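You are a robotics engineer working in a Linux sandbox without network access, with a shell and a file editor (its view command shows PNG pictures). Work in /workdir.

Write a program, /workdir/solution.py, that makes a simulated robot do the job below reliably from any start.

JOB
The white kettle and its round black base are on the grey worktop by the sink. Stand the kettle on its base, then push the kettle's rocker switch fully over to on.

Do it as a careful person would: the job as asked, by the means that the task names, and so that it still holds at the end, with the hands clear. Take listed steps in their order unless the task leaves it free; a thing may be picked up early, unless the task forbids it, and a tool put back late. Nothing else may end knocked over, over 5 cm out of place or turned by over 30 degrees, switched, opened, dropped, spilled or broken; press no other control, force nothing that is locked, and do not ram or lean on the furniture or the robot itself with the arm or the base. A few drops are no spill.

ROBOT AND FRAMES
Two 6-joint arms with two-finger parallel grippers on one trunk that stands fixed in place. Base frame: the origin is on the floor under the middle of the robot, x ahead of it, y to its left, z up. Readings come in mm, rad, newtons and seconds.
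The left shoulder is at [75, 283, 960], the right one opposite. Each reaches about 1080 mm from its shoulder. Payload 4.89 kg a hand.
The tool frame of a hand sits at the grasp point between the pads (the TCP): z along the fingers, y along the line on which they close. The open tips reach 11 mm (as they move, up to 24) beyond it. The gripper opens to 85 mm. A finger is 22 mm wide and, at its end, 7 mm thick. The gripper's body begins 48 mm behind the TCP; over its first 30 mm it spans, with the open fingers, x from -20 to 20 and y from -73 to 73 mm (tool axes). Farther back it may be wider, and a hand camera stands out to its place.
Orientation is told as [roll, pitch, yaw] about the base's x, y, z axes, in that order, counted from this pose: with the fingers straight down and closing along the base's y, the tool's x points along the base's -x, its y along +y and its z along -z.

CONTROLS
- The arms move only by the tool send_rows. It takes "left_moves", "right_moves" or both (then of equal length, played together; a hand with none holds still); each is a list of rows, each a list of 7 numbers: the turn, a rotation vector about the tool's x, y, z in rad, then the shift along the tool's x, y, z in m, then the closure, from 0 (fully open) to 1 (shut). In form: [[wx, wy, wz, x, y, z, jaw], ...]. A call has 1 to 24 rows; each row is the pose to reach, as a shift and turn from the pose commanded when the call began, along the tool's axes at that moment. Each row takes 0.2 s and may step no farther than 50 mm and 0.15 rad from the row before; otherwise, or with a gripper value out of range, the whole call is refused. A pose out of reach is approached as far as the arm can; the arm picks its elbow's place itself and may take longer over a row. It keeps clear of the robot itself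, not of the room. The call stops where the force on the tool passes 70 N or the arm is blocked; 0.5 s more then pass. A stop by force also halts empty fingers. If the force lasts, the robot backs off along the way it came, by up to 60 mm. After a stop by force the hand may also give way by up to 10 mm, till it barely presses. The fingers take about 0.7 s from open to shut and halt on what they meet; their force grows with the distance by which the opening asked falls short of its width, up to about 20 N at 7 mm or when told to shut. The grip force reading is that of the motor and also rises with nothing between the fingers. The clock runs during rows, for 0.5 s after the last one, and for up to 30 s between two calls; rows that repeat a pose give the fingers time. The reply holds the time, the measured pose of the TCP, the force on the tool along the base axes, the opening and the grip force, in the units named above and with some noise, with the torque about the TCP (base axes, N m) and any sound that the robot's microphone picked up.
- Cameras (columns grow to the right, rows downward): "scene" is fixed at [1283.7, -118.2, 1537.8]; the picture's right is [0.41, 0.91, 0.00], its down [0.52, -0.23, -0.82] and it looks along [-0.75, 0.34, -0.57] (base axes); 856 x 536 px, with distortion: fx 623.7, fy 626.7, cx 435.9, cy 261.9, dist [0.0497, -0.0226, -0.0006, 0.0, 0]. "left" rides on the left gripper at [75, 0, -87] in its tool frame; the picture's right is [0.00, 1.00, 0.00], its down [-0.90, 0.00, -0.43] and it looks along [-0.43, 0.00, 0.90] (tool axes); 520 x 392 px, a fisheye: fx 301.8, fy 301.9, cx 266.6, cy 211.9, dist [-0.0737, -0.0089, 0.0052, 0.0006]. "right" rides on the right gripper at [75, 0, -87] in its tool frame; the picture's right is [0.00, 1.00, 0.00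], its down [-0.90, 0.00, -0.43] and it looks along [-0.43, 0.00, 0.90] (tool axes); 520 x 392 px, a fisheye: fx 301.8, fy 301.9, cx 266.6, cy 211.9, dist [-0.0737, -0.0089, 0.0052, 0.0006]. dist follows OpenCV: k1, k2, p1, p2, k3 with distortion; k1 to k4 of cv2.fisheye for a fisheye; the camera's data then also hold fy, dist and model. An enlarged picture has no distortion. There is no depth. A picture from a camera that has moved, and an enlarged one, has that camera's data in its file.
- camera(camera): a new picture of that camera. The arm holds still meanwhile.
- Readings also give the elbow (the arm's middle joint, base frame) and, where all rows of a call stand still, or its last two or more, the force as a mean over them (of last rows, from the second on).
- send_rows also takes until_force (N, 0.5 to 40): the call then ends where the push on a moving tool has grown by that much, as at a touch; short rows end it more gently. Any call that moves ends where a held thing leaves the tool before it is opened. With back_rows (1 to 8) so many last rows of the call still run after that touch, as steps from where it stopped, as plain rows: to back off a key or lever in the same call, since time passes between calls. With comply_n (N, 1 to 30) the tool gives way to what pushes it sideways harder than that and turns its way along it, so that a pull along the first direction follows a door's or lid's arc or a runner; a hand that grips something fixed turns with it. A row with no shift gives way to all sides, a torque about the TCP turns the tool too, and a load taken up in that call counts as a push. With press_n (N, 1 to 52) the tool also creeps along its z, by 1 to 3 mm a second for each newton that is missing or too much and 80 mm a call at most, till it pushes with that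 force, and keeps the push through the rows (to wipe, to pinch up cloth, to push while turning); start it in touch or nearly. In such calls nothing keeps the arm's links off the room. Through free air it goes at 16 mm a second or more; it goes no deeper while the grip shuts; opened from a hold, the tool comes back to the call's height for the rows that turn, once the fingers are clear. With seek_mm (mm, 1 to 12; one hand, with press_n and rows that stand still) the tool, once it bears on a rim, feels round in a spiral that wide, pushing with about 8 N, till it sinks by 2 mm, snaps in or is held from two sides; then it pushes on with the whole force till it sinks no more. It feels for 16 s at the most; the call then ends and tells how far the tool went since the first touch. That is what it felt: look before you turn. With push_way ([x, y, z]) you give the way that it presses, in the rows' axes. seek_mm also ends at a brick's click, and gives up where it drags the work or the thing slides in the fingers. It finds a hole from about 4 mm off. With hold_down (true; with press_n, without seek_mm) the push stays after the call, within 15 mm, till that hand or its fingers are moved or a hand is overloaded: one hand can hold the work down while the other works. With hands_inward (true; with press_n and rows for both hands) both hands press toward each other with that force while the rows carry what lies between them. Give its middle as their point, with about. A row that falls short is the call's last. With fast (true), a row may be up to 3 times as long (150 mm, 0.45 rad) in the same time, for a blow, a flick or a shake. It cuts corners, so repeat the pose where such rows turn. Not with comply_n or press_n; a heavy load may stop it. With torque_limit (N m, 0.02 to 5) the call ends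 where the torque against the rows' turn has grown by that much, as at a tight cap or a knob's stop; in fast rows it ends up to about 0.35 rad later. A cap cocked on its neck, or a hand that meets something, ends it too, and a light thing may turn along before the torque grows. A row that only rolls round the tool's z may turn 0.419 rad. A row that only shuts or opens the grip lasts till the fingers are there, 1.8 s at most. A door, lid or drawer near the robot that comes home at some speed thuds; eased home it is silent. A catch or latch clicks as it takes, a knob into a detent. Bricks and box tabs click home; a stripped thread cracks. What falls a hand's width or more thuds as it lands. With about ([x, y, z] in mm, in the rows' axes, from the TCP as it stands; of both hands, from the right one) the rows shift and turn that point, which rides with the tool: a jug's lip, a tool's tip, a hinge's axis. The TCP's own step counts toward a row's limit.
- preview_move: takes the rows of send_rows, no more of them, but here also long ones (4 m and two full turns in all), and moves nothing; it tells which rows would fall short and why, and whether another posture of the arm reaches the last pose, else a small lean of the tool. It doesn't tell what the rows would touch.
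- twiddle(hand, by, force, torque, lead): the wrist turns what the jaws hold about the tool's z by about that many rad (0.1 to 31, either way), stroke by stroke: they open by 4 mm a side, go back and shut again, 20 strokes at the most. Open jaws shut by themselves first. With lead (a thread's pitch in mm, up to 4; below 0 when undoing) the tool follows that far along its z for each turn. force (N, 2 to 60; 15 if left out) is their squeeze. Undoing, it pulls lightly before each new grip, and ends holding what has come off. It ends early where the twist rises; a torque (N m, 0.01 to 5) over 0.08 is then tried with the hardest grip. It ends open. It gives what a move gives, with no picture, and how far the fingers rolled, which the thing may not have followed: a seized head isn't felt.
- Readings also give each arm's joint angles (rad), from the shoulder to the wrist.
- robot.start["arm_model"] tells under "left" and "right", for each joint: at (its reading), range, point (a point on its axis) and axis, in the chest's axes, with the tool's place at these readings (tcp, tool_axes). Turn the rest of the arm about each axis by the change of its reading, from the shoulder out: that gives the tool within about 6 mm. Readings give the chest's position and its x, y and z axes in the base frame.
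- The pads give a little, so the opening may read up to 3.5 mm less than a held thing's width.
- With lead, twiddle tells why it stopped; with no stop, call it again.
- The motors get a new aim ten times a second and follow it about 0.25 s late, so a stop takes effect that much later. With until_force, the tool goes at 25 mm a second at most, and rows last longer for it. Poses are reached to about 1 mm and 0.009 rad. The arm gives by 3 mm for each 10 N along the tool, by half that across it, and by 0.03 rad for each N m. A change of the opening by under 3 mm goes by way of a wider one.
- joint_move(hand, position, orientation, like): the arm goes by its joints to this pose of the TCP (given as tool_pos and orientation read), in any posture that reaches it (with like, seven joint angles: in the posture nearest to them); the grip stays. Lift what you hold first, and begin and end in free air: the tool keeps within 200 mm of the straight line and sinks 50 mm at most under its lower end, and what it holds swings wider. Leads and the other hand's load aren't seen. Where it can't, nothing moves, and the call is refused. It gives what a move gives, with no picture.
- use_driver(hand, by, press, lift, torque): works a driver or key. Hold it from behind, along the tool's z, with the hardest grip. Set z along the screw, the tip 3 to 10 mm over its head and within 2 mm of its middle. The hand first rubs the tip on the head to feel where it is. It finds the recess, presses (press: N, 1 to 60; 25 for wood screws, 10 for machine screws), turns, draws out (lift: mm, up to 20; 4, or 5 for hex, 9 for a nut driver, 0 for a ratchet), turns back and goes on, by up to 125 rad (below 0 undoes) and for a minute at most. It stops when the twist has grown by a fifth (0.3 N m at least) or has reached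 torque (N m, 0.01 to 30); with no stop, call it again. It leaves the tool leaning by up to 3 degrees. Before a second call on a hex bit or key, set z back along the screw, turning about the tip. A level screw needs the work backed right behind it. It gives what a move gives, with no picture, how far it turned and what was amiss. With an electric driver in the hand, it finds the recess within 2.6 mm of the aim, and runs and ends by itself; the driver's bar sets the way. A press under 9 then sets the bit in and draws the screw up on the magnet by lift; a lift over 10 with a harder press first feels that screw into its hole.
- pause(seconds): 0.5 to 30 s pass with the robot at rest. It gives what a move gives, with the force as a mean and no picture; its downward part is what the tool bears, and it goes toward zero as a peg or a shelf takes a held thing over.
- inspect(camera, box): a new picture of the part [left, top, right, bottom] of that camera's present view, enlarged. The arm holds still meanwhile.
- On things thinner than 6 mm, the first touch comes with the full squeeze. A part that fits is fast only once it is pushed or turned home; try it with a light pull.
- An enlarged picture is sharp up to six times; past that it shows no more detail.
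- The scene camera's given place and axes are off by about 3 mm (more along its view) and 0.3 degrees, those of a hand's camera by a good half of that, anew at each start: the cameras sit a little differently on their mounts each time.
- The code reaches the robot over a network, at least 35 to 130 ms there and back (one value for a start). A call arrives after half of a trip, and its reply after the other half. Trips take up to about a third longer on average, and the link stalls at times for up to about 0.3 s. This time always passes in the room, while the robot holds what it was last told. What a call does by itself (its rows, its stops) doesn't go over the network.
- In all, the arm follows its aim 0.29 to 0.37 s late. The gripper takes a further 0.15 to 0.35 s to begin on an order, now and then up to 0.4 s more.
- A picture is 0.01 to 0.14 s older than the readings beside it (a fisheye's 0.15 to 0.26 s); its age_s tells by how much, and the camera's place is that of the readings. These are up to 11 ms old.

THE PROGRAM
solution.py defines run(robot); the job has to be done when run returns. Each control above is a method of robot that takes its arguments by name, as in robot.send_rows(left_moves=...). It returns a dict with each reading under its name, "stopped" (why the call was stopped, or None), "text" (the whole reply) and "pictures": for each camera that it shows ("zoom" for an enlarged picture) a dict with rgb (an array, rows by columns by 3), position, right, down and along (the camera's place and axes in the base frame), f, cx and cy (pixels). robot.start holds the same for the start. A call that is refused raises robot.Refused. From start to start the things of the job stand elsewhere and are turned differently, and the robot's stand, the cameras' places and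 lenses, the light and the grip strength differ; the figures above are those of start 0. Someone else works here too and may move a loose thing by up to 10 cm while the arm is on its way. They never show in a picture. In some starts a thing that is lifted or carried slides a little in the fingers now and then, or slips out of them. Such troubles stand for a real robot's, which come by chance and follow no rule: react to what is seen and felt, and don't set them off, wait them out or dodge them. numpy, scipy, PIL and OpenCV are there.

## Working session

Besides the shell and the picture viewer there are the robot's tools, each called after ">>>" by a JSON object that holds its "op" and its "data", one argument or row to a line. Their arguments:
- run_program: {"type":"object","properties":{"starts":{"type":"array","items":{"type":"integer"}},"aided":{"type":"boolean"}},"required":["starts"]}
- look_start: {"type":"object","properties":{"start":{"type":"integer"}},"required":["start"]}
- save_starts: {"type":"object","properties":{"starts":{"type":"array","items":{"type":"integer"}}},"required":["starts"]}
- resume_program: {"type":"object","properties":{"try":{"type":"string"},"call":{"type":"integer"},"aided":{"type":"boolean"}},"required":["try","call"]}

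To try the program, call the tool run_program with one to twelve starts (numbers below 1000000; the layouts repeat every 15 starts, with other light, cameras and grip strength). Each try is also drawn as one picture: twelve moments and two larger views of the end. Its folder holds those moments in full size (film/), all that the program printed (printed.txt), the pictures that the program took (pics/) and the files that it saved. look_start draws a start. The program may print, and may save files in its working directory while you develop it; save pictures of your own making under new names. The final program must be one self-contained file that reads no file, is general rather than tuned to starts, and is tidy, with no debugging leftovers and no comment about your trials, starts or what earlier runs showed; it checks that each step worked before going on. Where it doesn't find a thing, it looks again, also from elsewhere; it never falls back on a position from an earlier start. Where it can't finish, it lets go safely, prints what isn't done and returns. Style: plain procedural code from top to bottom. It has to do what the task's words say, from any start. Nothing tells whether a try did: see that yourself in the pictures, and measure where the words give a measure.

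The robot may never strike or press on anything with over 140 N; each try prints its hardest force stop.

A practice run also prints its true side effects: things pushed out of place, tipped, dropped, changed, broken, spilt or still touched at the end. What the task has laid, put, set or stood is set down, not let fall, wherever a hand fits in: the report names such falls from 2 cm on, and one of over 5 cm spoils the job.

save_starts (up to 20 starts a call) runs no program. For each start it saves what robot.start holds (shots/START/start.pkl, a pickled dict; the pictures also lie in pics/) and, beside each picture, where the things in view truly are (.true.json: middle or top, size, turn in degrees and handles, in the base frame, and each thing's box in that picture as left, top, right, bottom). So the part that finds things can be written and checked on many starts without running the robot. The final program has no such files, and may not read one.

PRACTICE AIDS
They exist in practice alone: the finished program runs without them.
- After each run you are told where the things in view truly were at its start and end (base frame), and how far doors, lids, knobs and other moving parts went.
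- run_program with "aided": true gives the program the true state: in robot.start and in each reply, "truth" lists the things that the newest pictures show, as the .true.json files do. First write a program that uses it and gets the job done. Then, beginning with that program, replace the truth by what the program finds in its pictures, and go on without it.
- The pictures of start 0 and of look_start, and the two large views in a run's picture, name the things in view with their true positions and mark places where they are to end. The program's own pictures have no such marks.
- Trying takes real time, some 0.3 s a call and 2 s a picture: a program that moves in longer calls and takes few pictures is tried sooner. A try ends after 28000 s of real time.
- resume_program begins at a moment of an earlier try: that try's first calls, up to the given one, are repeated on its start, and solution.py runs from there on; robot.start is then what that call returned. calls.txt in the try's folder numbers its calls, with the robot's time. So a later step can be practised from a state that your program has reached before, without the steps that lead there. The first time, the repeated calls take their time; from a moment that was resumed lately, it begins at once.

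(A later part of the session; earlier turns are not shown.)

>>> {"op": "run_program", "data": {
  "starts": [0,1,2,3,6,8,9,10,11,14,20,22],
  "aided": true
}}

```text
start 0: the program ran to its end; ended at 102 s after 71 calls; force stops 0; side effects: none; picture: runs/013_start0/film.png
truly, at the start (base frame, mm): kettle middle [727.0, 178.0, 1008.0], turned 127.0 degrees; kettle base top [940.0, 259.0, 927.0], turned -135.0 degrees; kettle switch middle [789.0, 256.0, 932.0], turned to -0.0 degrees (shut 0.0, open 14.0); dish soap pump middle [655.0, 533.0, 1101.0], slid to -0.0 (shut 0.0, open 12.0); kettle lid middle [743.0, 156.0, 1109.0], turned to -0.0 degrees (shut 0.0, open 82.0); dish soap bottle middle [663.0, 536.0, 996.0], turned -20.0 degrees
truly, at the end (base frame, mm): kettle middle [935.0, 231.0, 1024.0], turned -116.0 degrees; kettle switch middle [839.0, 251.0, 939.0], turned to 14.0 degrees (shut 0.0, open 14.0); kettle lid middle [947.0, 256.0, 1125.0], turned to -0.0 degrees (shut 0.0, open 82.0); kettle base middle [944.0, 260.0, 921.0], turned -44.0 degrees; spray bottle trigger middle [908.0, 571.0, 1135.0], turned to -0.0 degrees (shut 0.0, open 20.0); dish soap pump middle [655.0, 533.0, 1101.0], slid to -0.0 (shut 0.0, open 12.0); spray bottle middle [918.0, 536.0, 1045.0], turned -75.0 degrees; dish soap bottle middle [663.0, 536.0, 996.0], turned -20.0 degrees
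truly, parts that move: kettle switch turns from 0 (shut) to 14 (open) degrees: -0 at the start, -0 to 14 on the way, 14 at the end; dish soap pump slides from 0 (shut) to 12 (open) mm: -0 at the start, -0 to -0 on the way, -0 at the end; kettle lid turns from 0 (shut) to 82 (open) degrees: -0 at the start, -0 to -0 on the way, -0 at the end; spray bottle trigger turns from 0 (shut) to 20 (open) degrees: -0 at the start, -0 to -0 on the way, -0 at the end

start 1: the program ran to its end; ended at 119 s after 79 calls; force stops 0; side effects: kettle base was pushed out of place; picture: runs/013_start1/film.png
truly, at the start (base frame, mm): kettle middle [632.0, 317.0, 1008.0], turned 153.0 degrees; kettle base top [1033.0, 243.0, 927.0], turned 0.0 degrees; kettle switch middle [655.0, 414.0, 932.0], turned to -0.0 degrees (shut 0.0, open 14.0); kettle lid middle [657.0, 304.0, 1109.0], turned to -0.0 degrees (shut 0.0, open 82.0); dish soap pump middle [655.0, 533.0, 1101.0], slid to -0.0 (shut 0.0, open 12.0); dish soap bottle middle [663.0, 536.0, 996.0], turned -20.0 degrees
truly, at the end (base frame, mm): kettle middle [979.0, 248.0, 1010.0], turned 159.0 degrees; kettle base top [1190.0, 289.0, 927.0], turned 39.0 degrees; kettle switch middle [994.0, 348.0, 935.0], turned to 0.0 degrees (shut 0.0, open 14.0); spray bottle trigger middle [902.0, 564.0, 1135.0], turned to -0.0 degrees (shut 0.0, open 20.0); kettle lid middle [1001.0, 237.0, 1111.0], turned to -0.0 degrees (shut 0.0, open 82.0); spray bottle middle [923.0, 534.0, 1045.0], turned -56.0 degrees; kettle base plug middle [1215.0, 395.0, 1101.0], turned -45.0 degrees; kettle base cord middle [1119.0, 358.0, 955.0]; dish soap pump middle [655.0, 533.0, 1101.0], slid to -0.0 (shut 0.0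, open 12.0); kettle base middle [1190.0, 289.0, 921.0], turned 129.0 degrees; dish soap bottle middle [663.0, 536.0, 996.0], turned -20.0 degrees; sponge middle [778.0, 636.0, 926.0]
truly, parts that move: kettle switch turns from 0 (shut) to 14 (open) degrees: -0 at the start, -0 to 14 on the way, 0 at the end; kettle lid turns from 0 (shut) to 82 (open) degrees: -0 at the start, -0 to -0 on the way, -0 at the end; dish soap pump slides from 0 (shut) to 12 (open) mm: -0 at the start, -0 to -0 on the way, -0 at the end; spray bottle trigger turns from 0 (shut) to 20 (open) degrees: -0 at the start, -0 to -0 on the way, -0 at the end

start 2: the program ran to its end; ended at 58 s after 35 calls; force stops 0; side effects: none; picture: runs/013_start2/film.png
truly, at the start (base frame, mm): kettle middle [708.0, 175.0, 1008.0], turned 119.0 degrees; kettle base top [940.0, 259.0, 927.0], turned -135.0 degrees; kettle switch middle [780.0, 243.0, 932.0], turned to -0.0 degrees (shut 0.0, open 14.0); dish soap pump middle [655.0, 533.0, 1101.0], slid to -0.0 (shut 0.0, open 12.0); dish soap bottle middle [663.0, 536.0, 996.0], turned -20.0 degrees; kettle lid middle [721.0, 151.0, 1109.0], turned to -0.0 degrees (shut 0.0, open 82.0)
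truly, at the end (base frame, mm): kettle middle [921.0, 240.0, 1024.0], turned -133.0 degrees; kettle switch middle [835.0, 288.0, 938.0], turned to 14.0 degrees (shut 0.0, open 14.0); kettle lid middle [941.0, 260.0, 1125.0], turned to -0.0 degrees (shut 0.0, open 82.0); dish soap pump middle [655.0, 533.0, 1101.0], slid to -0.0 (shut 0.0, open 12.0); spray bottle trigger middle [908.0, 571.0, 1135.0], turned to -0.0 degrees (shut 0.0, open 20.0); kettle base middle [940.0, 259.0, 921.0], turned -45.0 degrees; spray bottle middle [918.0, 536.0, 1045.0], turned -75.0 degrees; dish soap bottle middle [663.0, 536.0, 996.0], turned -20.0 degrees
truly, parts that move: kettle switch turns from 0 (shut) to 14 (open) degrees: -0 at the start, -0 to 14 on the way, 14 at the end; dish soap pump slides from 0 (shut) to 12 (open) mm: -0 at the start, -0 to -0 on the way, -0 at the end; kettle lid turns from 0 (shut) to 82 (open) degrees: -0 at the start, -0 to -0 on the way, -0 at the end; spray bottle trigger turns from 0 (shut) to 20 (open) degrees: -0 at the start, -0 to -0 on the way, -0 at the end

start 3: the program ran to its end; ended at 53 s after 34 calls; force stops 0; side effects: none; picture: runs/013_start3/film.png
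truly, at the start (base frame, mm): kettle middle [629.0, 315.0, 1008.0], turned 136.0 degrees; kettle base top [917.0, 264.0, 927.0], turned 139.0 degrees; kettle switch middle [678.0, 401.0, 932.0], turned to -0.0 degrees (shut 0.0, open 14.0); kettle lid middle [648.0, 295.0, 1109.0], turned to -0.0 degrees (shut 0.0, open 82.0); dish soap pump middle [655.0, 533.0, 1101.0], slid to -0.0 (shut 0.0, open 12.0); dish soap bottle middle [663.0, 536.0, 996.0], turned -20.0 degrees
truly, at the end (base frame, mm): kettle middle [902.0, 241.0, 1024.0], turned -127.0 degrees; kettle switch middle [811.0, 279.0, 939.0], turned to 14.0 degrees (shut 0.0, open 14.0); kettle lid middle [919.0, 263.0, 1125.0], turned to -0.0 degrees (shut 0.0, open 82.0); dish soap pump middle [655.0, 533.0, 1101.0], slid to -0.0 (shut 0.0, open 12.0); spray bottle trigger middle [908.0, 571.0, 1135.0], turned to -0.0 degrees (shut 0.0, open 20.0); kettle base middle [917.0, 264.0, 921.0], turned -131.0 degrees; dish soap bottle middle [663.0, 536.0, 996.0], turned -20.0 degrees; spray bottle middle [918.0, 536.0, 1045.0], turned -75.0 degrees; kettle base cord middle [1096.0, 277.0, 979.0]
truly, parts that move: kettle switch turns from 0 (shut) to 14 (open) degrees: -0 at the start, -0 to 14 on the way, 14 at the end; kettle lid turns from 0 (shut) to 82 (open) degrees: -0 at the start, -0 to -0 on the way, -0 at the end; dish soap pump slides from 0 (shut) to 12 (open) mm: -0 at the start, -0 to -0 on the way, -0 at the end; spray bottle trigger turns from 0 (shut) to 20 (open) degrees: -0 at the start, -0 to -0 on the way, -0 at the end

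start 6: the program ran to its end; ended at 89 s after 52 calls; force stops 0; side effects: none; picture: runs/013_start6/film.png
truly, at the start (base frame, mm): kettle middle [715.0, 182.0, 1008.0], turned 45.0 degrees; kettle base top [905.0, 294.0, 927.0], turned -135.0 degrees; kettle switch middle [801.0, 131.0, 932.0], turned to -0.0 degrees (shut 0.0, open 14.0); kettle lid middle [695.0, 163.0, 1109.0], turned to -0.0 degrees (shut 0.0, open 82.0); dish soap pump middle [620.0, 568.0, 1101.0], slid to -0.0 (shut 0.0, open 12.0); dish soap bottle middle [628.0, 571.0, 996.0], turned -20.0 degrees
truly, at the end (base frame, mm): kettle middle [893.0, 274.0, 1024.0], turned -125.0 degrees; kettle switch middle [801.0, 310.0, 939.0], turned to 14.0 degrees (shut 0.0, open 14.0); kettle lid middle [909.0, 297.0, 1125.0], turned to -0.0 degrees (shut 0.0, open 82.0); spray bottle trigger middle [873.0, 607.0, 1135.0], turned to -0.0 degrees (shut 0.0, open 20.0); dish soap pump middle [620.0, 568.0, 1101.0], slid to -0.0 (shut 0.0, open 12.0); kettle base middle [909.0, 299.0, 921.0], turned -46.0 degrees; spray bottle middle [882.0, 572.0, 1045.0], turned -75.0 degrees; dish soap bottle middle [628.0, 571.0, 996.0], turned -20.0 degrees; kettle base plug middle [1179.0, 430.0, 1101.0], turned -45.0 degrees
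truly, parts that move: kettle switch turns from 0 (shut) to 14 (open) degrees: -0 at the start, -0 to 14 on the way, 14 at the end; kettle lid turns from 0 (shut) to 82 (open) degrees: -0 at the start, -0 to -0 on the way, -0 at the end; dish soap pump slides from 0 (shut) to 12 (open) mm: -0 at the start, -0 to -0 on the way, -0 at the end; spray bottle trigger turns from 0 (shut) to 20 (open) degrees: -0 at the start, -0 to -0 on the way, -0 at the end

start 8: the program ran to its end; ended at 86 s after 54 calls; force stops 0; side effects: none; picture: runs/013_start8/film.png
truly, at the start (base frame, mm): kettle middle [771.0, 319.0, 1008.0], turned -134.0 degrees; kettle base top [989.0, 140.0, 927.0], turned -152.0 degrees; kettle switch middle [686.0, 369.0, 932.0], turned to -0.0 degrees (shut 0.0, open 14.0); dish soap pump middle [690.0, 498.0, 1101.0], slid to -0.0 (shut 0.0, open 12.0); dish soap bottle middle [699.0, 501.0, 996.0], turned -20.0 degrees; kettle lid middle [791.0, 338.0, 1109.0], turned to -0.0 degrees (shut 0.0, open 82.0); tap spout middle [531.0, 883.0, 1182.0], turned to 0.0 degrees (shut 0.0, open 60.0)
truly, at the end (base frame, mm): kettle middle [984.0, 113.0, 1024.0], turned -149.0 degrees; kettle switch middle [915.0, 183.0, 939.0], turned to 14.0 degrees (shut 0.0, open 14.0); kettle lid middle [1008.0, 127.0, 1125.0], turned to -0.0 degrees (shut 0.0, open 82.0); kettle base middle [1008.0, 131.0, 921.0], turned -64.0 degrees; spray bottle trigger middle [944.0, 536.0, 1135.0], turned to -0.0 degrees (shut 0.0, open 20.0); dish soap pump middle [690.0, 498.0, 1101.0], slid to -0.0 (shut 0.0, open 12.0); spray bottle middle [953.0, 501.0, 1045.0], turned -75.0 degrees; kettle base plug middle [1250.0, 360.0, 1101.0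], turned -45.0 degrees; dish soap bottle middle [699.0, 501.0, 996.0], turned -20.0 degrees; kettle base cord middle [1199.0, 264.0, 952.0]
truly, parts that move: kettle switch turns from 0 (shut) to 14 (open) degrees: -0 at the start, -0 to 14 on the way, 14 at the end; dish soap pump slides from 0 (shut) to 12 (open) mm: -0 at the start, -0 to -0 on the way, -0 at the end; kettle lid turns from 0 (shut) to 82 (open) degrees: -0 at the start, -0 to -0 on the way, -0 at the end; tap spout turns from 0 (shut) to 60 (open) degrees: 0 at the start, 0 to 0 on the way, 0 at the end; spray bottle trigger turns from 0 (shut) to 20 (open) degrees: -0 at the start, -0 to -0 on the way, -0 at the end

start 9: the program ran to its end; ended at 57 s after 34 calls; force stops 0; side effects: none; picture: runs/013_start9/film.png
truly, at the start (base frame, mm): kettle middle [726.0, -258.0, 1008.0], turned -155.0 degrees; kettle base top [792.0, -545.0, 927.0], turned -125.0 degrees; kettle switch middle [663.0, -181.0, 932.0], turned to -0.0 degrees (shut 0.0, open 14.0); kettle lid middle [751.0, -247.0, 1109.0], turned to -0.0 degrees (shut 0.0, open 82.0)
truly, at the end (base frame, mm): kettle middle [768.0, -556.0, 1024.0], turned -155.0 degrees; kettle switch middle [707.0, -479.0, 939.0], turned to 14.0 degrees (shut 0.0, open 14.0); kettle lid middle [794.0, -545.0, 1125.0], turned to -0.0 degrees (shut 0.0, open 82.0); kettle base middle [792.0, -545.0, 921.0], turned -35.0 degrees; dish soap pump middle [840.0, -86.0, 1101.0], slid to -0.0 (shut 0.0, open 12.0); kettle base cord middle [1018.0, -520.0, 961.0]; spray bottle trigger middle [1046.0, -238.0, 1135.0], turned to -0.0 degrees (shut 0.0, open 20.0)
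truly, parts that move: kettle switch turns from 0 (shut) to 14 (open) degrees: -0 at the start, -0 to 14 on the way, 14 at the end; kettle lid turns from 0 (shut) to 82 (open) degrees: -0 at the start, -0 to -0 on the way, -0 at the end; dish soap pump slides from 0 (shut) to 12 (open) mm: -0 at the start, -0 to -0 on the way, -0 at the end; spray bottle trigger turns from 0 (shut) to 20 (open) degrees: -0 at the start, -0 to -0 on the way, -0 at the end

start 10: the program ran to its end; ended at 57 s after 34 calls; force stops 0; side effects: none; picture: runs/013_start10/film.png
truly, at the start (base frame, mm): kettle middle [696.0, 327.0, 1008.0], turned 133.0 degrees; kettle base top [940.0, 259.0, 927.0], turned -135.0 degrees; kettle switch middle [750.0, 410.0, 932.0], turned to -0.0 degrees (shut 0.0, open 14.0); dish soap pump middle [655.0, 533.0, 1101.0], slid to -0.0 (shut 0.0, open 12.0); dish soap bottle middle [663.0, 536.0, 996.0], turned -20.0 degrees; kettle lid middle [714.0, 306.0, 1109.0], turned to -0.0 degrees (shut 0.0, open 82.0); tap spout middle [496.0, 919.0, 1182.0], turned to 0.0 degrees (shut 0.0, open 60.0)
truly, at the end (base frame, mm): kettle middle [921.0, 238.0, 1024.0], turned -132.0 degrees; kettle switch middle [834.0, 283.0, 939.0], turned to 14.0 degrees (shut 0.0, open 14.0); kettle lid middle [940.0, 258.0, 1125.0], turned to -0.0 degrees (shut 0.0, open 82.0); dish soap pump middle [655.0, 533.0, 1101.0], slid to -0.0 (shut 0.0, open 12.0); spray bottle trigger middle [908.0, 572.0, 1135.0], turned to -0.0 degrees (shut 0.0, open 20.0); kettle base middle [940.0, 259.0, 921.0], turned -45.0 degrees; spray bottle middle [918.0, 536.0, 1045.0], turned -75.0 degrees; dish soap bottle middle [663.0, 536.0, 996.0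], turned -20.0 degrees
truly, parts that move: kettle switch turns from 0 (shut) to 14 (open) degrees: -0 at the start, -0 to 14 on the way, 14 at the end; dish soap pump slides from 0 (shut) to 12 (open) mm: -0 at the start, -0 to -0 on the way, -0 at the end; kettle lid turns from 0 (shut) to 82 (open) degrees: -0 at the start, -0 to -0 on the way, -0 at the end; tap spout turns from 0 (shut) to 60 (open) degrees: 0 at the start, 0 to 0 on the way, 0 at the end; spray bottle trigger turns from 0 (shut) to 20 (open) degrees: -0 at the start, -0 to -0 on the way, -0 at the end

start 11: the program ran to its end; ended at 56 s after 35 calls; force stops 0; side effects: none; picture: runs/013_start11/film.png
truly, at the start (base frame, mm): kettle middle [632.0, 306.0, 1008.0], turned 145.0 degrees; kettle base top [940.0, 330.0, 927.0], turned -135.0 degrees; kettle switch middle [668.0, 399.0, 932.0], turned to -0.0 degrees (shut 0.0, open 14.0); dish soap pump middle [655.0, 604.0, 1101.0], slid to -0.0 (shut 0.0, open 12.0); kettle lid middle [655.0, 289.0, 1109.0], turned to -0.0 degrees (shut 0.0, open 82.0); dish soap bottle middle [663.0, 607.0, 996.0], turned -20.0 degrees
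truly, at the end (base frame, mm): kettle middle [924.0, 307.0, 1024.0], turned -130.0 degrees; kettle switch middle [836.0, 351.0, 939.0], turned to 14.0 degrees (shut 0.0, open 14.0); kettle lid middle [943.0, 328.0, 1125.0], turned to -0.0 degrees (shut 0.0, open 82.0); spray bottle trigger middle [908.0, 642.0, 1135.0], turned to -0.0 degrees (shut 0.0, open 20.0); dish soap pump middle [655.0, 604.0, 1101.0], slid to -0.0 (shut 0.0, open 12.0); kettle base middle [940.0, 330.0, 921.0], turned -45.0 degrees; spray bottle middle [918.0, 607.0, 1045.0], turned -75.0 degrees; dish soap bottle middle [663.0, 607.0, 996.0], turned -20.0 degrees
truly, parts that move: kettle switch turns from 0 (shut) to 14 (open) degrees: -0 at the start, -0 to 14 on the way, 14 at the end; dish soap pump slides from 0 (shut) to 12 (open) mm: -0 at the start, -0 to -0 on the way, -0 at the end; kettle lid turns from 0 (shut) to 82 (open) degrees: -0 at the start, -0 to -0 on the way, -0 at the end; spray bottle trigger turns from 0 (shut) to 20 (open) degrees: -0 at the start, -0 to -0 on the way, -0 at the end

start 14: the program ran to its end; ended at 55 s after 34 calls; force stops 0; side effects: none; picture: runs/013_start14/film.png
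truly, at the start (base frame, mm): kettle middle [710.0, 393.0, 1008.0], turned -127.0 degrees; kettle base top [940.0, 330.0, 927.0], turned -135.0 degrees; kettle switch middle [618.0, 432.0, 932.0], turned to -0.0 degrees (shut 0.0, open 14.0); dish soap pump middle [655.0, 604.0, 1101.0], slid to -0.0 (shut 0.0, open 12.0); kettle lid middle [727.0, 415.0, 1109.0], turned to -0.0 degrees (shut 0.0, open 82.0)
truly, at the end (base frame, mm): kettle middle [912.0, 317.0, 1024.0], turned -157.0 degrees; kettle switch middle [853.0, 396.0, 939.0], turned to 14.0 degrees (shut 0.0, open 14.0); kettle lid middle [938.0, 328.0, 1125.0], turned to -0.0 degrees (shut 0.0, open 82.0); spray bottle trigger middle [908.0, 642.0, 1135.0], turned to -0.0 degrees (shut 0.0, open 20.0); dish soap pump middle [655.0, 604.0, 1101.0], slid to -0.0 (shut 0.0, open 12.0); spray bottle middle [918.0, 607.0, 1045.0], turned -75.0 degrees; kettle base middle [940.0, 330.0, 921.0], turned -45.0 degrees; dish soap bottle middle [663.0, 607.0, 996.0], turned -20.0 degrees; sponge middle [778.0, 707.0, 926.0]; kettle base cord middle [1147.0, 441.0, 948.0]
truly, parts that move: kettle switch turns from 0 (shut) to 14 (open) degrees: -0 at the start, -0 to 14 on the way, 14 at the end; dish soap pump slides from 0 (shut) to 12 (open) mm: -0 at the start, -0 to -0 on the way, -0 at the end; kettle lid turns from 0 (shut) to 82 (open) degrees: -0 at the start, -0 to -0 on the way, -0 at the end; spray bottle trigger turns from 0 (shut) to 20 (open) degrees: -0 at the start, -0 to -0 on the way, -0 at the end

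start 20: the program ran to its end; ended at 86 s after 55 calls; force stops 0; side effects: none; picture: runs/013_start20/film.png
truly, at the start (base frame, mm): kettle middle [701.0, 247.0, 1008.0], turned 45.0 degrees; kettle base top [945.0, 289.0, 927.0], turned 136.0 degrees; kettle switch middle [786.0, 195.0, 932.0], turned to -0.0 degrees (shut 0.0, open 14.0); kettle lid middle [681.0, 228.0, 1109.0], turned to -0.0 degrees (shut 0.0, open 82.0); dish soap pump middle [620.0, 568.0, 1101.0], slid to -0.0 (shut 0.0, open 12.0); dish soap bottle middle [628.0, 571.0, 996.0], turned -20.0 degrees
truly, at the end (base frame, mm): kettle middle [960.0, 274.0, 1024.0], turned -120.0 degrees; kettle switch middle [865.0, 302.0, 939.0], turned to 14.0 degrees (shut 0.0, open 14.0); kettle lid middle [974.0, 298.0, 1125.0], turned to -0.0 degrees (shut 0.0, open 82.0); spray bottle trigger middle [873.0, 607.0, 1135.0], turned to -0.0 degrees (shut 0.0, open 20.0); kettle base middle [979.0, 298.0, 921.0], turned -138.0 degrees; spray bottle middle [882.0, 571.0, 1045.0], turned -75.0 degrees; dish soap pump middle [620.0, 568.0, 1101.0], slid to -0.0 (shut 0.0, open 12.0); kettle base cord middle [1119.0, 308.0, 962.0]; dish soap bottle middle [628.0, 571.0, 996.0], turned -20.0 degrees
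truly, parts that move: kettle switch turns from 0 (shut) to 14 (open) degrees: -0 at the start, -0 to 14 on the way, 14 at the end; kettle lid turns from 0 (shut) to 82 (open) degrees: -0 at the start, -0 to -0 on the way, -0 at the end; dish soap pump slides from 0 (shut) to 12 (open) mm: -0 at the start, -0 to -0 on the way, -0 at the end; spray bottle trigger turns from 0 (shut) to 20 (open) degrees: -0 at the start, -0 to -0 on the way, -0 at the end

start 22: the program ran to its end; ended at 119 s after 75 calls; force stops 0; side effects: kettle base was pushed out of place; picture: runs/013_start22/film.png
truly, at the start (base frame, mm): kettle middle [756.0, 144.0, 1008.0], turned -26.0 degrees; kettle base top [976.0, 224.0, 927.0], turned -135.0 degrees; kettle switch middle [735.0, 47.0, 932.0], turned to -0.0 degrees (shut 0.0, open 14.0); kettle lid middle [731.0, 157.0, 1109.0], turned to -0.0 degrees (shut 0.0, open 82.0)
truly, at the end (base frame, mm): kettle middle [935.0, 207.0, 1008.0], turned -135.0 degrees; kettle switch middle [849.0, 257.0, 932.0], turned to 0.0 degrees (shut 0.0, open 14.0); kettle lid middle [955.0, 226.0, 1109.0], turned to -0.0 degrees (shut 0.0, open 82.0); dish soap pump middle [690.0, 498.0, 1101.0], slid to -0.0 (shut 0.0, open 12.0); dish soap bottle middle [699.0, 501.0, 996.0], turned -20.0 degrees; spray bottle trigger middle [944.0, 536.0, 1135.0], turned to -0.0 degrees (shut 0.0, open 20.0); spray bottle middle [953.0, 501.0, 1045.0], turned -75.0 degrees; sponge middle [813.0, 601.0, 926.0]; kettle base middle [1119.0, 302.0, 921.0], turned -33.0 degrees
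truly, parts that move: kettle switch turns from 0 (shut) to 14 (open) degrees: -0 at the start, -0 to 14 on the way, 0 at the end; kettle lid turns from 0 (shut) to 82 (open) degrees: -0 at the start, -0 to -0 on the way, -0 at the end; dish soap pump slides from 0 (shut) to 12 (open) mm: -0 at the start, -0 to -0 on the way, -0 at the end; spray bottle trigger turns from 0 (shut) to 20 (open) degrees: -0 at the start, -0 to -0 on the way, -0 at the end
```

```bash
cd /workdir; ls; ls dev runs; for s in 0 1 2 3 6 8 9 10 11 14 20 22; do echo "=== $s"; cat runs/013_start$s/notes.txt; done | cut -c1-220
```

```text
dev
pics
runs
shots
solution.py
start0
dev:
aided_main.py
cam.py
kin.py
lib0.py
m0.png
m1.png
m2.png
m3.png
p1_head.py
p3_arm.py
p4_plan.py
t1.py
t2.py
v.png

runs:
002_start12
003_start13
004_start13
005_start12
006_start12
007_start12
008_start12
009_start13
009_start4
009_start5
009_start7
010_start13
010_start4
010_start5
010_start7
011_start7
012_start7
013_start0
013_start1
013_start10
013_start11
013_start14
013_start2
013_start20
013_start22
013_start3
013_start6
013_start8
013_start9
=== 0
  start: kettle [746. 153. 910.] 127.0 tilt 0 base [940. 259.]
plan left (80, 15) -33 [940. 259. 926.]
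  look: kettle [746. 153. 910.] 127.0 tilt 0 base [940. 259.]
lift 13.3 [0.51 0.36 0.  ] 23.3 18.7
   leg [-3.2  0.5 -4.4] 0.37 23.5 19.7
SLIP None [-3.2  0.5 -4.4] 23.5 [ 717.8  208.7 1112.2]
  slip: kettle [764. 168. 904.] 140.0 tilt 16 base [940. 259.]
  slipscene: kettle [764. 168. 904.] 140.0 tilt 16 base [940. 259.]
  after: kettle [762. 178. 910.] 129.0 tilt 0 base [940. 259.]
  afterscene: kettle [762. 178. 910.] 129.0 tilt 0 base [940. 259.]
plan left (80, 15) -35 [940. 259. 926.]
  look: kettle [762. 178. 910.] 129.0 tilt 0 base [940. 259.]
lift 12.2 [ 0.48  0.36 -0.01] 23.0 20.4
   leg [  0.1  -0.3 -13. ] 0.55 23.0 20.0
   leg [-6.1  0.1 -1.3] 0.38 24.9 17.0
SLIP None [-6.1  0.1 -1.3] 24.9 [ 756.4  218.2 1108.9]
  slip: kettle [815. 191. 901.] 160.0 tilt 16 base [940. 259.]
  slipscene: kettle [815. 191. 901.] 160.0 tilt 16 base [940. 259.]
  after: kettle [794. 183. 910.] 167.0 tilt 0 base [944. 259.]
  afterscene: kettle [794. 183. 910.] 167.0 tilt 0 base [944. 259.]
plan left (80, 30) -30 [944. 259. 926.]
  look: kettle [794. 183. 910.] 167.0 tilt 0 base [944. 259.]
lift 14.0 [0.06 0.86 0.05] 23.8 18.6
   leg [  0.9   0.2 -14.1] 0.87 24.1 18.4
   leg [ -1.    0.1 -11.1] 0.65 24.5 16.7
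   leg [ -0.3   0.4 -13.7] 0.74 24.5 17.5
   leg [  0.4   0.5 -14.2] 0.78 24.0 19.1
   leg [  0.   -0.2 -13.9] 0.79 24.0 18.4
over 14.3 [-0.79  0.17  0.01] 24.0 18.9
  held: kettle [946. 256. 925.] -116.0 tilt 6 base [944. 259.]
set [-0.6  0.4 -7.5] [ -1.4  -0.5 -13.3]
  after: kettle [949. 259. 926.] -116.0 tilt 0 base [944. 260.]
  afterscene: kettle [949. 259. 926.] -116.0 tilt 0 base [944. 260.]
  switch: kettle [949. 259. 926.] -116.0 tilt 0 base [944. 260.]
press [ -1.1  -0.9 -10.3] [0.1 0.4 0.9] True
  lamp: kettle [949. 259. 926.] -116.0 tilt 0 base [944. 260.]
=== 1
  start: kettle [660. 303. 910.] 153.0 tilt 0 base [1033.  243.]
plan left (70, 30) -61 [1033.  243.  926.]
  look: kettle [660. 303. 910.] 153.0 tilt 0 base [1033.  243.]
lift 13.4 [0.21 0.69 0.  ] 27.4 27.5
   leg [  0.1  -0.4 -13.8] 0.66 27.4 27.4
   leg [  0.5  -0.5 -14. ] 0.73 27.4 27.5
   leg [ -0.9  -0.8 -13.8] 0.75 27.4 27.2
   leg [ -2.1  -0.3 -13.3] 0.9 27.4 27.9
   leg [ -1.   -1.2 -13.1] 0.81 27.4 27.7
over 11.8 [-0.67  0.45  0.09] 27.4 26.6
  held: kettle [1029.  236.  927.] -128.0 tilt 8 base [1175.  282.]
set [ -2.6   0.5 -10.3] [  0.2  -0.3 -11.8]
  after: kettle [1012.  227.  906.] -134.0 tilt 3 base [1182.  286.]
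  afterscene: kettle [1012.  227.  906.] -134.0 tilt 3 base [1182.  286.]
plan left (80, 30) -28 [1011.88173867  226.65920371  906.        ]
  look: kettle [1012.  227.  906.] -134.0 tilt 3 base [1182.  286.]
approach stopped
lift 11.7 [-0.2   0.05 -0.02] 25.6 27.8
   leg [ -1.4   0.  -11.3] 0.6 25.2 28.0
   leg [  0.   -0.2 -13.5] 0.74 25.2 28.3
   leg [  0.4   0.1 -14.1] 0.73 25.2 28.2
   leg [ -0.5   0.7 -13.2] 0.75 25.2 27.9
   leg [ -0.1   0.  -13.1] 0.76 25.2 28.3
over 13.0 [-0.35  0.68  0.  ] 25.2 28.0
  held: kettle [1008.  225.  910.] -166.0 tilt 5 base [1186.  289.]
set [ 0.8 -0.2 -9.5] [-1.   0.3 -3.5]
  after: kettle [1008.  236.  910.] -170.0 tilt 0 base [1189.  290.]
  afterscene: kettle [1008.  236.  910.] -170.0 tilt 0 base [1189.  290.]
plan left (65, 0) -19 [1008.02144422  236.4699176   910.        ]
  look: kettle [1008.  236.  910.] -170.0 tilt 0 base [1189.  290.]
lift 13.8 [-0.24  1.18  0.01] 22.4 38.4
   leg [  0.8   0.  -13.6] 0.92 22.4 37.6
   leg [ -0.1   1.1 -13.4] 0.87 22.4 38.0
   leg [ -0.5   0.4 -12.8] 0.87 22.4 38.2
   leg [  0.3  -0.4 -13.7] 0.9 22.4 38.6
   leg [  0.5   0.  -14.2] 0.9 22.4 38.4
over 13.8 [ 0.3   0.82 -0.02] 22.4 38.1
  held: kettle [1011.  236.  923.] 160.0 tilt 0 base [1190.  289.]
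set [ -2.    0.8 -10.2] [ -0.2   0.7 -11.1]
  after: kettle [1008.  238.  906.] 159.0 tilt 2 base [1190.  289.]
  afterscene: kettle [1008.  238.  906.] 159.0 tilt 2 base [1190.  289.]
  switch: kettle [1008.  238.  906.] 159.0 tilt 2 base [1190.  289.]
press [-0.3  1.8 -5.5] [-0.4 -0.8  2.6] True
  lamp: kettle [1008.  237.  906.] 159.0 tilt 2 base [1190.  289.]
=== 2
  start: kettle [723. 147. 910.] 119.0 tilt 0 base [940. 259.]
plan left (80, 15) -35 [940. 259. 926.]
  look: kettle [723. 147. 910.] 119.0 tilt 0 base [940. 259.]
lift 14.4 [0.79 0.46 0.04] 22.5 19.8
   leg [ -0.1  -0.4 -13.6] 0.85 22.5 19.3
   leg [ -0.2  -0.3 -13.8] 0.85 22.9 19.1
   leg [  0.   -0.1 -14.1] 0.8 22.9 18.6
   leg [ -0.1  -0.5 -13.6] 0.82 22.9 18.1
   leg [  0.7  -0.3 -14.5] 0.77 22.5 17.5
over 13.8 [-0.61  0.48  0.03] 22.5 17.6
  held: kettle [943. 257. 929.] -131.0 tilt 6 base [940. 259.]
set [-1.6 -3.1 -3.8] [ -0.4  -0.1 -20.8]
  after: kettle [942. 263. 926.] -133.0 tilt 0 base [940. 259.]
  afterscene: kettle [942. 263. 926.] -133.0 tilt 0 base [940. 259.]
  switch: kettle [942. 263. 926.] -133.0 tilt 0 base [940. 259.]
press [ 0.7  0.5 -9.8] [0.1 0.3 1.2] True
  lamp: kettle [942. 263. 926.] -133.0 tilt 0 base [940. 259.]
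=== 3
  start: kettle [652. 293. 910.] 136.0 tilt 0 base [917. 264.]
plan left (80, 15) -25 [917. 264. 926.]
  look: kettle [652. 293. 910.] 136.0 tilt 0 base [917. 264.]
lift 14.2 [0.65 0.61 0.  ] 24.5 27.9
   leg [  0.    0.3 -13.6] 0.84 24.5 28.0
   leg [ -0.3  -0.7 -13.1] 0.85 24.5 27.1
   leg [ -0.6   0.4 -14. ] 0.88 24.5 27.9
   leg [  0.6  -0.2 -14.4] 0.86 24.9 26.8
   leg [  0.5   0.1 -13.3] 0.86 24.3 27.0
over 12.8 [-0.74  0.49  0.03] 24.3 27.4
  held: kettle [922. 265. 941.] -124.0 tilt 2 base [917. 264.]
set [  0.3  -0.4 -10.4] [ -0.9   0.9 -16.4]
  after: kettle [921. 266. 926.] -127.0 tilt 0 base [917. 264.]
  afterscene: kettle [921. 266. 926.] -127.0 tilt 0 base [917. 264.]
  switch: kettle [921. 266. 926.] -127.0 tilt 0 base [917. 264.]
press [ -2.3  -0.3 -10.4] [-0.3 -0.2  1.6] True
  lamp: kettle [921. 266. 926.] -127.0 tilt 0 base [917. 264.]
=== 6
  start: kettle [693. 160. 910.] 45.0 tilt 0 base [905. 294.]
plan left (85, 15) -33 [905. 294. 926.]
  look: kettle [693. 160. 910.] 45.0 tilt 0 base [905. 294.]
lift 14.0 [ 0.65 -0.54  0.03] 23.3 32.0
   leg [ 2.7 -5.8  3.2] 0.25 23.9 41.5
SLIP None [ 2.7 -5.8  3.2] 23.9 [ 735.3  259.2 1106.9]
  slip: kettle [723. 188. 910.] 84.0 tilt 0 base [909. 298.]
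  slipscene: kettle [723. 188. 910.] 84.0 tilt 0 base [909. 298.]
  after: kettle [723. 188. 910.] 84.0 tilt 0 base [909. 299.]
  afterscene: kettle [723. 188. 910.] 84.0 tilt 0 base [909. 299.]
plan left (60, 0) -38 [909. 299. 926.]
  look: kettle [723. 188. 910.] 84.0 tilt 0 base [909. 299.]
lift 13.5 [ 0.95 -0.07  0.  ] 22.8 40.2
   leg [  0.3   0.2 -13.9] 0.93 22.8 41.3
   leg [  0.6   0.5 -13.6] 0.88 22.8 40.2
   leg [ -0.7   0.8 -13. ] 0.91 22.8 40.3
   leg [  0.3   0.7 -13.4] 0.9 22.8 40.7
   leg [  0.8  -0.3 -13.6] 0.84 22.8 37.0
over 12.4 [-0.65  0.48  0.  ] 22.8 37.2
  held: kettle [909. 297. 932.] -126.0 tilt 5 base [909. 299.]
set [-1.  -1.7 -5.7] [  0.   -1.2 -22. ]
  after: kettle [911. 300. 926.] -125.0 tilt 0 base [909. 299.]
  afterscene: kettle [911. 300. 926.] -125.0 tilt 0 base [909. 299.]
  switch: kettle [911. 300. 926.] -125.0 tilt 0 base [909. 299.]
press [ 0.9  0.4 -9.6] [-0.5  0.2  2. ] True
  lamp: kettle [911. 300. 926.] -125.0 tilt 0 base [909. 299.]
=== 8
  start: kettle [793. 342. 910.] -134.0 tilt 0 base [989. 140.]
plan left (80, 30) -35 [989. 140. 926.]
  look: kettle [793. 342. 910.] -134.0 tilt 0 base [989. 140.]
approach stopped
lift 14.5 [-0.68  0.45  0.02] 23.2 18.9
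   leg [  0.7  -0.1 -13.2] 0.8 23.2 18.8
   leg [ -0.4  -0.1 -13.5] 0.78 23.2 19.6
   leg [-3.4  4.  -2.2] 0.49 23.9 20.2
SLIP None [-3.4  4.  -2.2] 23.9 [ 864.4  159.5 1112. ]
  slip: kettle [897. 227. 896.] -143.0 tilt 24 base [993. 137.]
  slipscene: kettle [897. 227. 896.] -143.0 tilt 24 base [993. 137.]
  after: kettle [856. 227. 910.] -128.0 tilt 0 base [1007.  131.]
  afterscene: kettle [856. 227. 910.] -128.0 tilt 0 base [1007.  131.]
plan left (75, 30) -44 [1007.  131.  926.]
  look: kettle [856. 227. 910.] -128.0 tilt 0 base [1007.  131.]
lift 13.1 [-0.75  0.41  0.03] 24.0 21.5
   leg [  0.    0.4 -13.9] 0.87 24.0 21.9
   leg [  0.    0.4 -14. ] 0.86 24.0 21.6
   leg [ -0.6   0.4 -14.2] 0.86 24.0 21.5
   leg [ -0.5  -0.2 -13.2] 0.85 24.0 21.5
   leg [ -0.5  -0.6 -14.2] 0.84 24.0 21.6
over 14.7 [-0.54  0.63  0.02] 24.0 21.3
  held: kettle [1008.  131.  931.] -150.0 tilt 3 base [1008.  131.]
set [ 0.4  1.  -7.4] [ -1.5   0.7 -15.7]
  after: kettle [1011.  129.  926.] -149.0 tilt 0 base [1008.  131.]
  afterscene: kettle [1011.  129.  926.] -149.0 tilt 0 base [1008.  131.]
  switch: kettle [1011.  129.  926.] -149.0 tilt 0 base [1008.  131.]
press [ 0.3  0.3 -9.7] [0.6 0.7 1.1] True
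  lamp: kettle [1011.  129.  926.] -149.0 tilt 0 base [1008.  131.]
=== 9
  start: kettle [ 755. -245.  910.] -155.0 tilt 0 base [ 792. -545.]
plan right (80, 0) -2 [ 792. -545.  926.]
  look: kettle [ 755. -245.  910.] -155.0 tilt 0 base [ 792. -545.]
lift 14.0 [-0.4   0.82 -0.02] 22.0 34.2
   leg [  0.4   0.6 -14.5] 0.87 22.0 33.7
   leg [  0.6  -0.9 -14. ] 0.92 22.0 33.3
   leg [  0.7  -0.6 -13.2] 0.83 22.0 33.4
   leg [ -0.1   0.1 -13.6] 0.88 22.0 34.0
   leg [  1.    1.  -13.7] 0.91 22.0 33.8
over 14.3 [-0.39  0.81  0.03] 22.0 33.5
  held: kettle [ 798. -542.  948.] -155.0 tilt 2 base [ 792. -545.]
set [-0.6  0.6 -8.6] [  0.1   0.6 -23.5]
  after: kettle [ 797. -543.  926.] -155.0 tilt 0 base [ 792. -545.]
  afterscene: kettle [ 797. -543.  926.] -155.0 tilt 0 base [ 792. -545.]
  switch: kettle [ 797. -543.  926.] -155.0 tilt 0 base [ 792. -545.]
press [ -2.6  -0.  -10.7] [-0.1  0.6  1.3] True
  lamp: kettle [ 797. -543.  926.] -155.0 tilt 0 base [ 792. -545.]
=== 10
  start: kettle [717. 304. 910.] 133.0 tilt 0 base [940. 259.]
plan left (80, 15) -46 [940. 259. 926.]
  look: kettle [717. 304. 910.] 133.0 tilt 0 base [940. 259.]
lift 14.9 [ 0.75  0.51 -0.04] 24.3 31.4
   leg [  1.   -0.2 -14.9] 0.91 24.3 30.4
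   leg [  0.1  -0.1 -13.8] 0.88 24.3 30.0
   leg [  0.2  -0.3 -14. ] 0.87 24.3 29.5
   leg [  0.    0.  -14.4] 0.85 24.3 30.0
   leg [  0.7   0.4 -14.5] 0.86 24.3 29.5
over 14.1 [-0.66  0.6   0.  ] 24.3 29.6
  held: kettle [950. 256. 935.] -123.0 tilt 10 base [940. 259.]
set [ 0.3 -0.2 -7.7] [ -0.4  -0.7 -18.1]
  after: kettle [942. 261. 926.] -132.0 tilt 0 base [940. 259.]
  afterscene: kettle [942. 261. 926.] -132.0 tilt 0 base [940. 259.]
  switch: kettle [942. 261. 926.] -132.0 tilt 0 base [940. 259.]
press [ -0.6  -0.3 -10.2] [0.6 0.2 0.7] True
  lamp: kettle [942. 261. 926.] -132.0 tilt 0 base [940. 259.]
=== 11
  start: kettle [658. 288. 910.] 145.0 tilt 0 base [940. 330.]
plan left (80, 15) -25 [940. 330. 926.]
  look: kettle [658. 288. 910.] 145.0 tilt 0 base [940. 330.]
lift 14.3 [0.62 0.65 0.02] 25.2 32.6
   leg [ -0.2  -0.7 -12.8] 0.87 25.2 32.3
   leg [ -0.1   0.  -13. ] 0.85 25.2 32.0
   leg [ -0.7  -0.5 -13.7] 0.81 24.3 32.2
   leg [  0.2   0.2 -13.2] 0.79 24.1 32.8
   leg [ -0.3  -0.3 -12.7] 0.73 24.1 32.7
over 15.0 [-0.57  0.63  0.  ] 24.1 32.0
  held: kettle [948. 323. 920.] -123.0 tilt 12 base [940. 330.]
set [  0.6   1.  -12.2] [-2.2  1.8 -9.6]
  after: kettle [944. 331. 926.] -130.0 tilt 0 base [940. 330.]
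  afterscene: kettle [944. 331. 926.] -130.0 tilt 0 base [940. 330.]
  switch: kettle [944. 331. 926.] -130.0 tilt 0 base [940. 330.]
press [ -2.4  -0.6 -10.6] [-0.8 -0.5  1.8] True
  lamp: kettle [944. 331. 926.] -130.0 tilt 0 base [940. 330.]
=== 14
  start: kettle [729. 418. 910.] -127.0 tilt 0 base [940. 330.]
plan left (75, 0) -9 [940. 330. 926.]
  look: kettle [729. 418. 910.] -127.0 tilt 0 base [940. 330.]
lift 13.1 [-0.71  0.52 -0.02] 22.5 29.6
   leg [  0.2  -0.6 -13.7] 0.84 22.5 30.0
   leg [ -0.1   1.4 -13.8] 0.86 22.5 30.3
   leg [ -0.3  -0.2 -14.3] 0.83 22.5 29.9
   leg [ -0.2   0.7 -14.7] 0.84 22.5 29.8
   leg [  0.2  -0.2 -12.6] 0.87 22.5 30.1
over 14.0 [-0.38  0.78  0.01] 22.5 30.1
  held: kettle [941. 330. 943.] -157.0 tilt 0 base [940. 330.]
set [ 0.5  0.4 -8.7] [ -0.9  -1.4 -17.8]
  after: kettle [941. 329. 926.] -157.0 tilt 0 base [940. 330.]
  afterscene: kettle [941. 329. 926.] -157.0 tilt 0 base [940. 330.]
  switch: kettle [941. 329. 926.] -157.0 tilt 0 base [940. 330.]
press [ 3.3  1.5 -9.6] [ 0.3 -0.5  2. ] True
  lamp: kettle [941. 329. 926.] -157.0 tilt 0 base [940. 330.]
=== 20
  start: kettle [679. 225. 910.] 45.0 tilt 0 base [945. 289.]
plan left (80, 15) -40 [945. 289. 926.]
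  look: kettle [679. 225. 910.] 45.0 tilt 0 base [945. 289.]
lift 13.0 [ 0.51 -0.56  0.02] 23.9 35.3
   leg [ -0.2   0.5 -13.7] 0.76 23.9 35.4
   leg [  0.2  -0.6 -14. ] 0.66 23.9 35.1
   leg [-6.2 -2.3 -0.9] 0.62 23.9 34.5
SLIP None [-6.2 -2.3 -0.9] 23.9 [ 765.1  283.5 1107.2]
  slip: kettle [825. 249. 906.] 155.0 tilt 7 base [972. 300.]
  slipscene: kettle [825. 248. 906.] 155.0 tilt 7 base [972. 300.]
  after: kettle [818. 237. 910.] 163.0 tilt 0 base [973. 300.]
  afterscene: kettle [818. 237. 910.] 163.0 tilt 0 base [973. 300.]
plan left (80, 30) -30 [973. 300. 926.]
  look: kettle [818. 237. 910.] 163.0 tilt 0 base [973. 300.]
lift 14.4 [ 0.01  0.74 -0.02] 25.8 23.8
   leg [ -0.4  -0.1 -13.9] 0.79 25.8 23.9
   leg [ -0.8   0.6 -14.1] 0.73 25.8 23.7
   leg [  0.6   0.1 -13.6] 0.74 25.8 24.0
   leg [ -0.1   0.1 -14.6] 0.75 25.8 24.2
   leg [ -0.1   0.2 -13.9] 0.73 25.8 23.8
over 13.5 [-0.69  0.17  0.  ] 25.8 24.4
  held: kettle [972. 295. 931.] -119.0 tilt 6 base [981. 296.]
set [ 0.2  0.8 -9.3] [  0.9  -0.7 -18.5]
  after: kettle [976. 301. 926.] -120.0 tilt 0 base [979. 298.]
  afterscene: kettle [976. 301. 926.] -120.0 tilt 0 base [979. 298.]
  switch: kettle [976. 301. 926.] -120.0 tilt 0 base [979. 298.]
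press [-0.2  1.3 -9.9] [0.8 0.1 1. ] True
  lamp: kettle [976. 301. 926.] -120.0 tilt 0 base [979. 298.]
=== 22
  start: kettle [728. 158. 910.] -26.0 tilt 0 base [976. 224.]
plan left (85, 0) -25 [727.68798754 157.80869112 910.        ]
  look: kettle [728. 158. 910.] -26.0 tilt 0 base [976. 224.]
lift 12.8 [-0.35 -0.74  0.  ] 21.5 28.0
   leg [  1.   -0.1 -13.8] 0.81 21.5 28.0
   leg [ -0.7  -0.3 -13.8] 0.79 21.5 28.0
   leg [  0.6  -0.4 -13.1] 0.81 21.5 28.1
   leg [  0.4   0.4 -14.4] 0.86 21.5 28.2
   leg [ -0.5   0.1 -13.5] 0.83 21.5 27.9
over 14.2 [-0.46  0.68  0.  ] 21.5 28.1
  held: kettle [729. 159. 921.] -146.0 tilt 1 base [976. 224.]
set [ 0.4 -0.9 -8.3] [ -0.9  -0.1 -13.6]
  after: kettle [729. 159. 910.] -146.0 tilt 0 base [976. 224.]
  afterscene: kettle [729. 159. 910.] -146.0 tilt 0 base [976. 224.]
plan left (80, 30) -28 [976. 224. 926.]
  look: kettle [729. 159. 910.] -146.0 tilt 0 base [976. 224.]
lift 13.9 [-0.57  0.51 -0.04] 26.1 17.9
   leg [  0.3  -0.7 -13.8] 0.77 26.1 18.5
   leg [ -0.4  -1.2 -15.2] 0.77 26.1 18.2
   leg [ -0.8   0.1 -12.5] 0.47 28.8 16.5
   leg [ -2.   -0.8 -12.9] 0.84 28.8 16.8
   leg [ -2.3  -2.  -12.5] 0.89 29.5 16.5
over 11.8 [-0.82  0.32  0.14] 29.9 16.2
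  held: kettle [956. 215. 899.] -113.0 tilt 19 base [1072.  285.]
set [ -2.9  -1.2 -11.7] [-0.3 -2.   0.1]
  after: kettle [914. 199. 910.] -124.0 tilt 0 base [1071.  284.]
  afterscene: kettle [914. 199. 910.] -124.0 tilt 0 base [1071.  284.]
plan left (60, 30) -241 [1071.  284.  926.]
  look: kettle [914. 199. 910.] -124.0 tilt 0 base [1071.  284.]
lift 13.4 [-0.82  0.36  0.04] 24.9 26.3
   leg [ -2.   -1.8 -11.9] 1.04 24.4 26.7
   leg [ -3.4  -1.6 -10.6] 1.08 24.4 26.9
   leg [-6.6 -3.9 -6.6] 1.14 24.7 27.0
SLIP None [-6.6 -3.9 -6.6] 24.7 [ 962.8  180.2 1109.3]
  slip: kettle [992. 245. 904.] -127.0 tilt 16 base [1120.  303.]
  slipscene: kettle [992. 245. 904.] -127.0 tilt 16 base [1120.  303.]
  after: kettle [957. 229. 910.] -135.0 tilt 0 base [1119.  302.]
  afterscene: kettle [957. 229. 910.] -135.0 tilt 0 base [1119.  302.]
  switch: kettle [957. 229. 910.] -135.0 tilt 0 base [1119.  302.]
press [ -0.7  -0.2 -10.1] [0.3 0.3 1.4] True
  lamp: kettle [957. 229. 910.] -135.0 tilt 0 base [1119.  302.]
```

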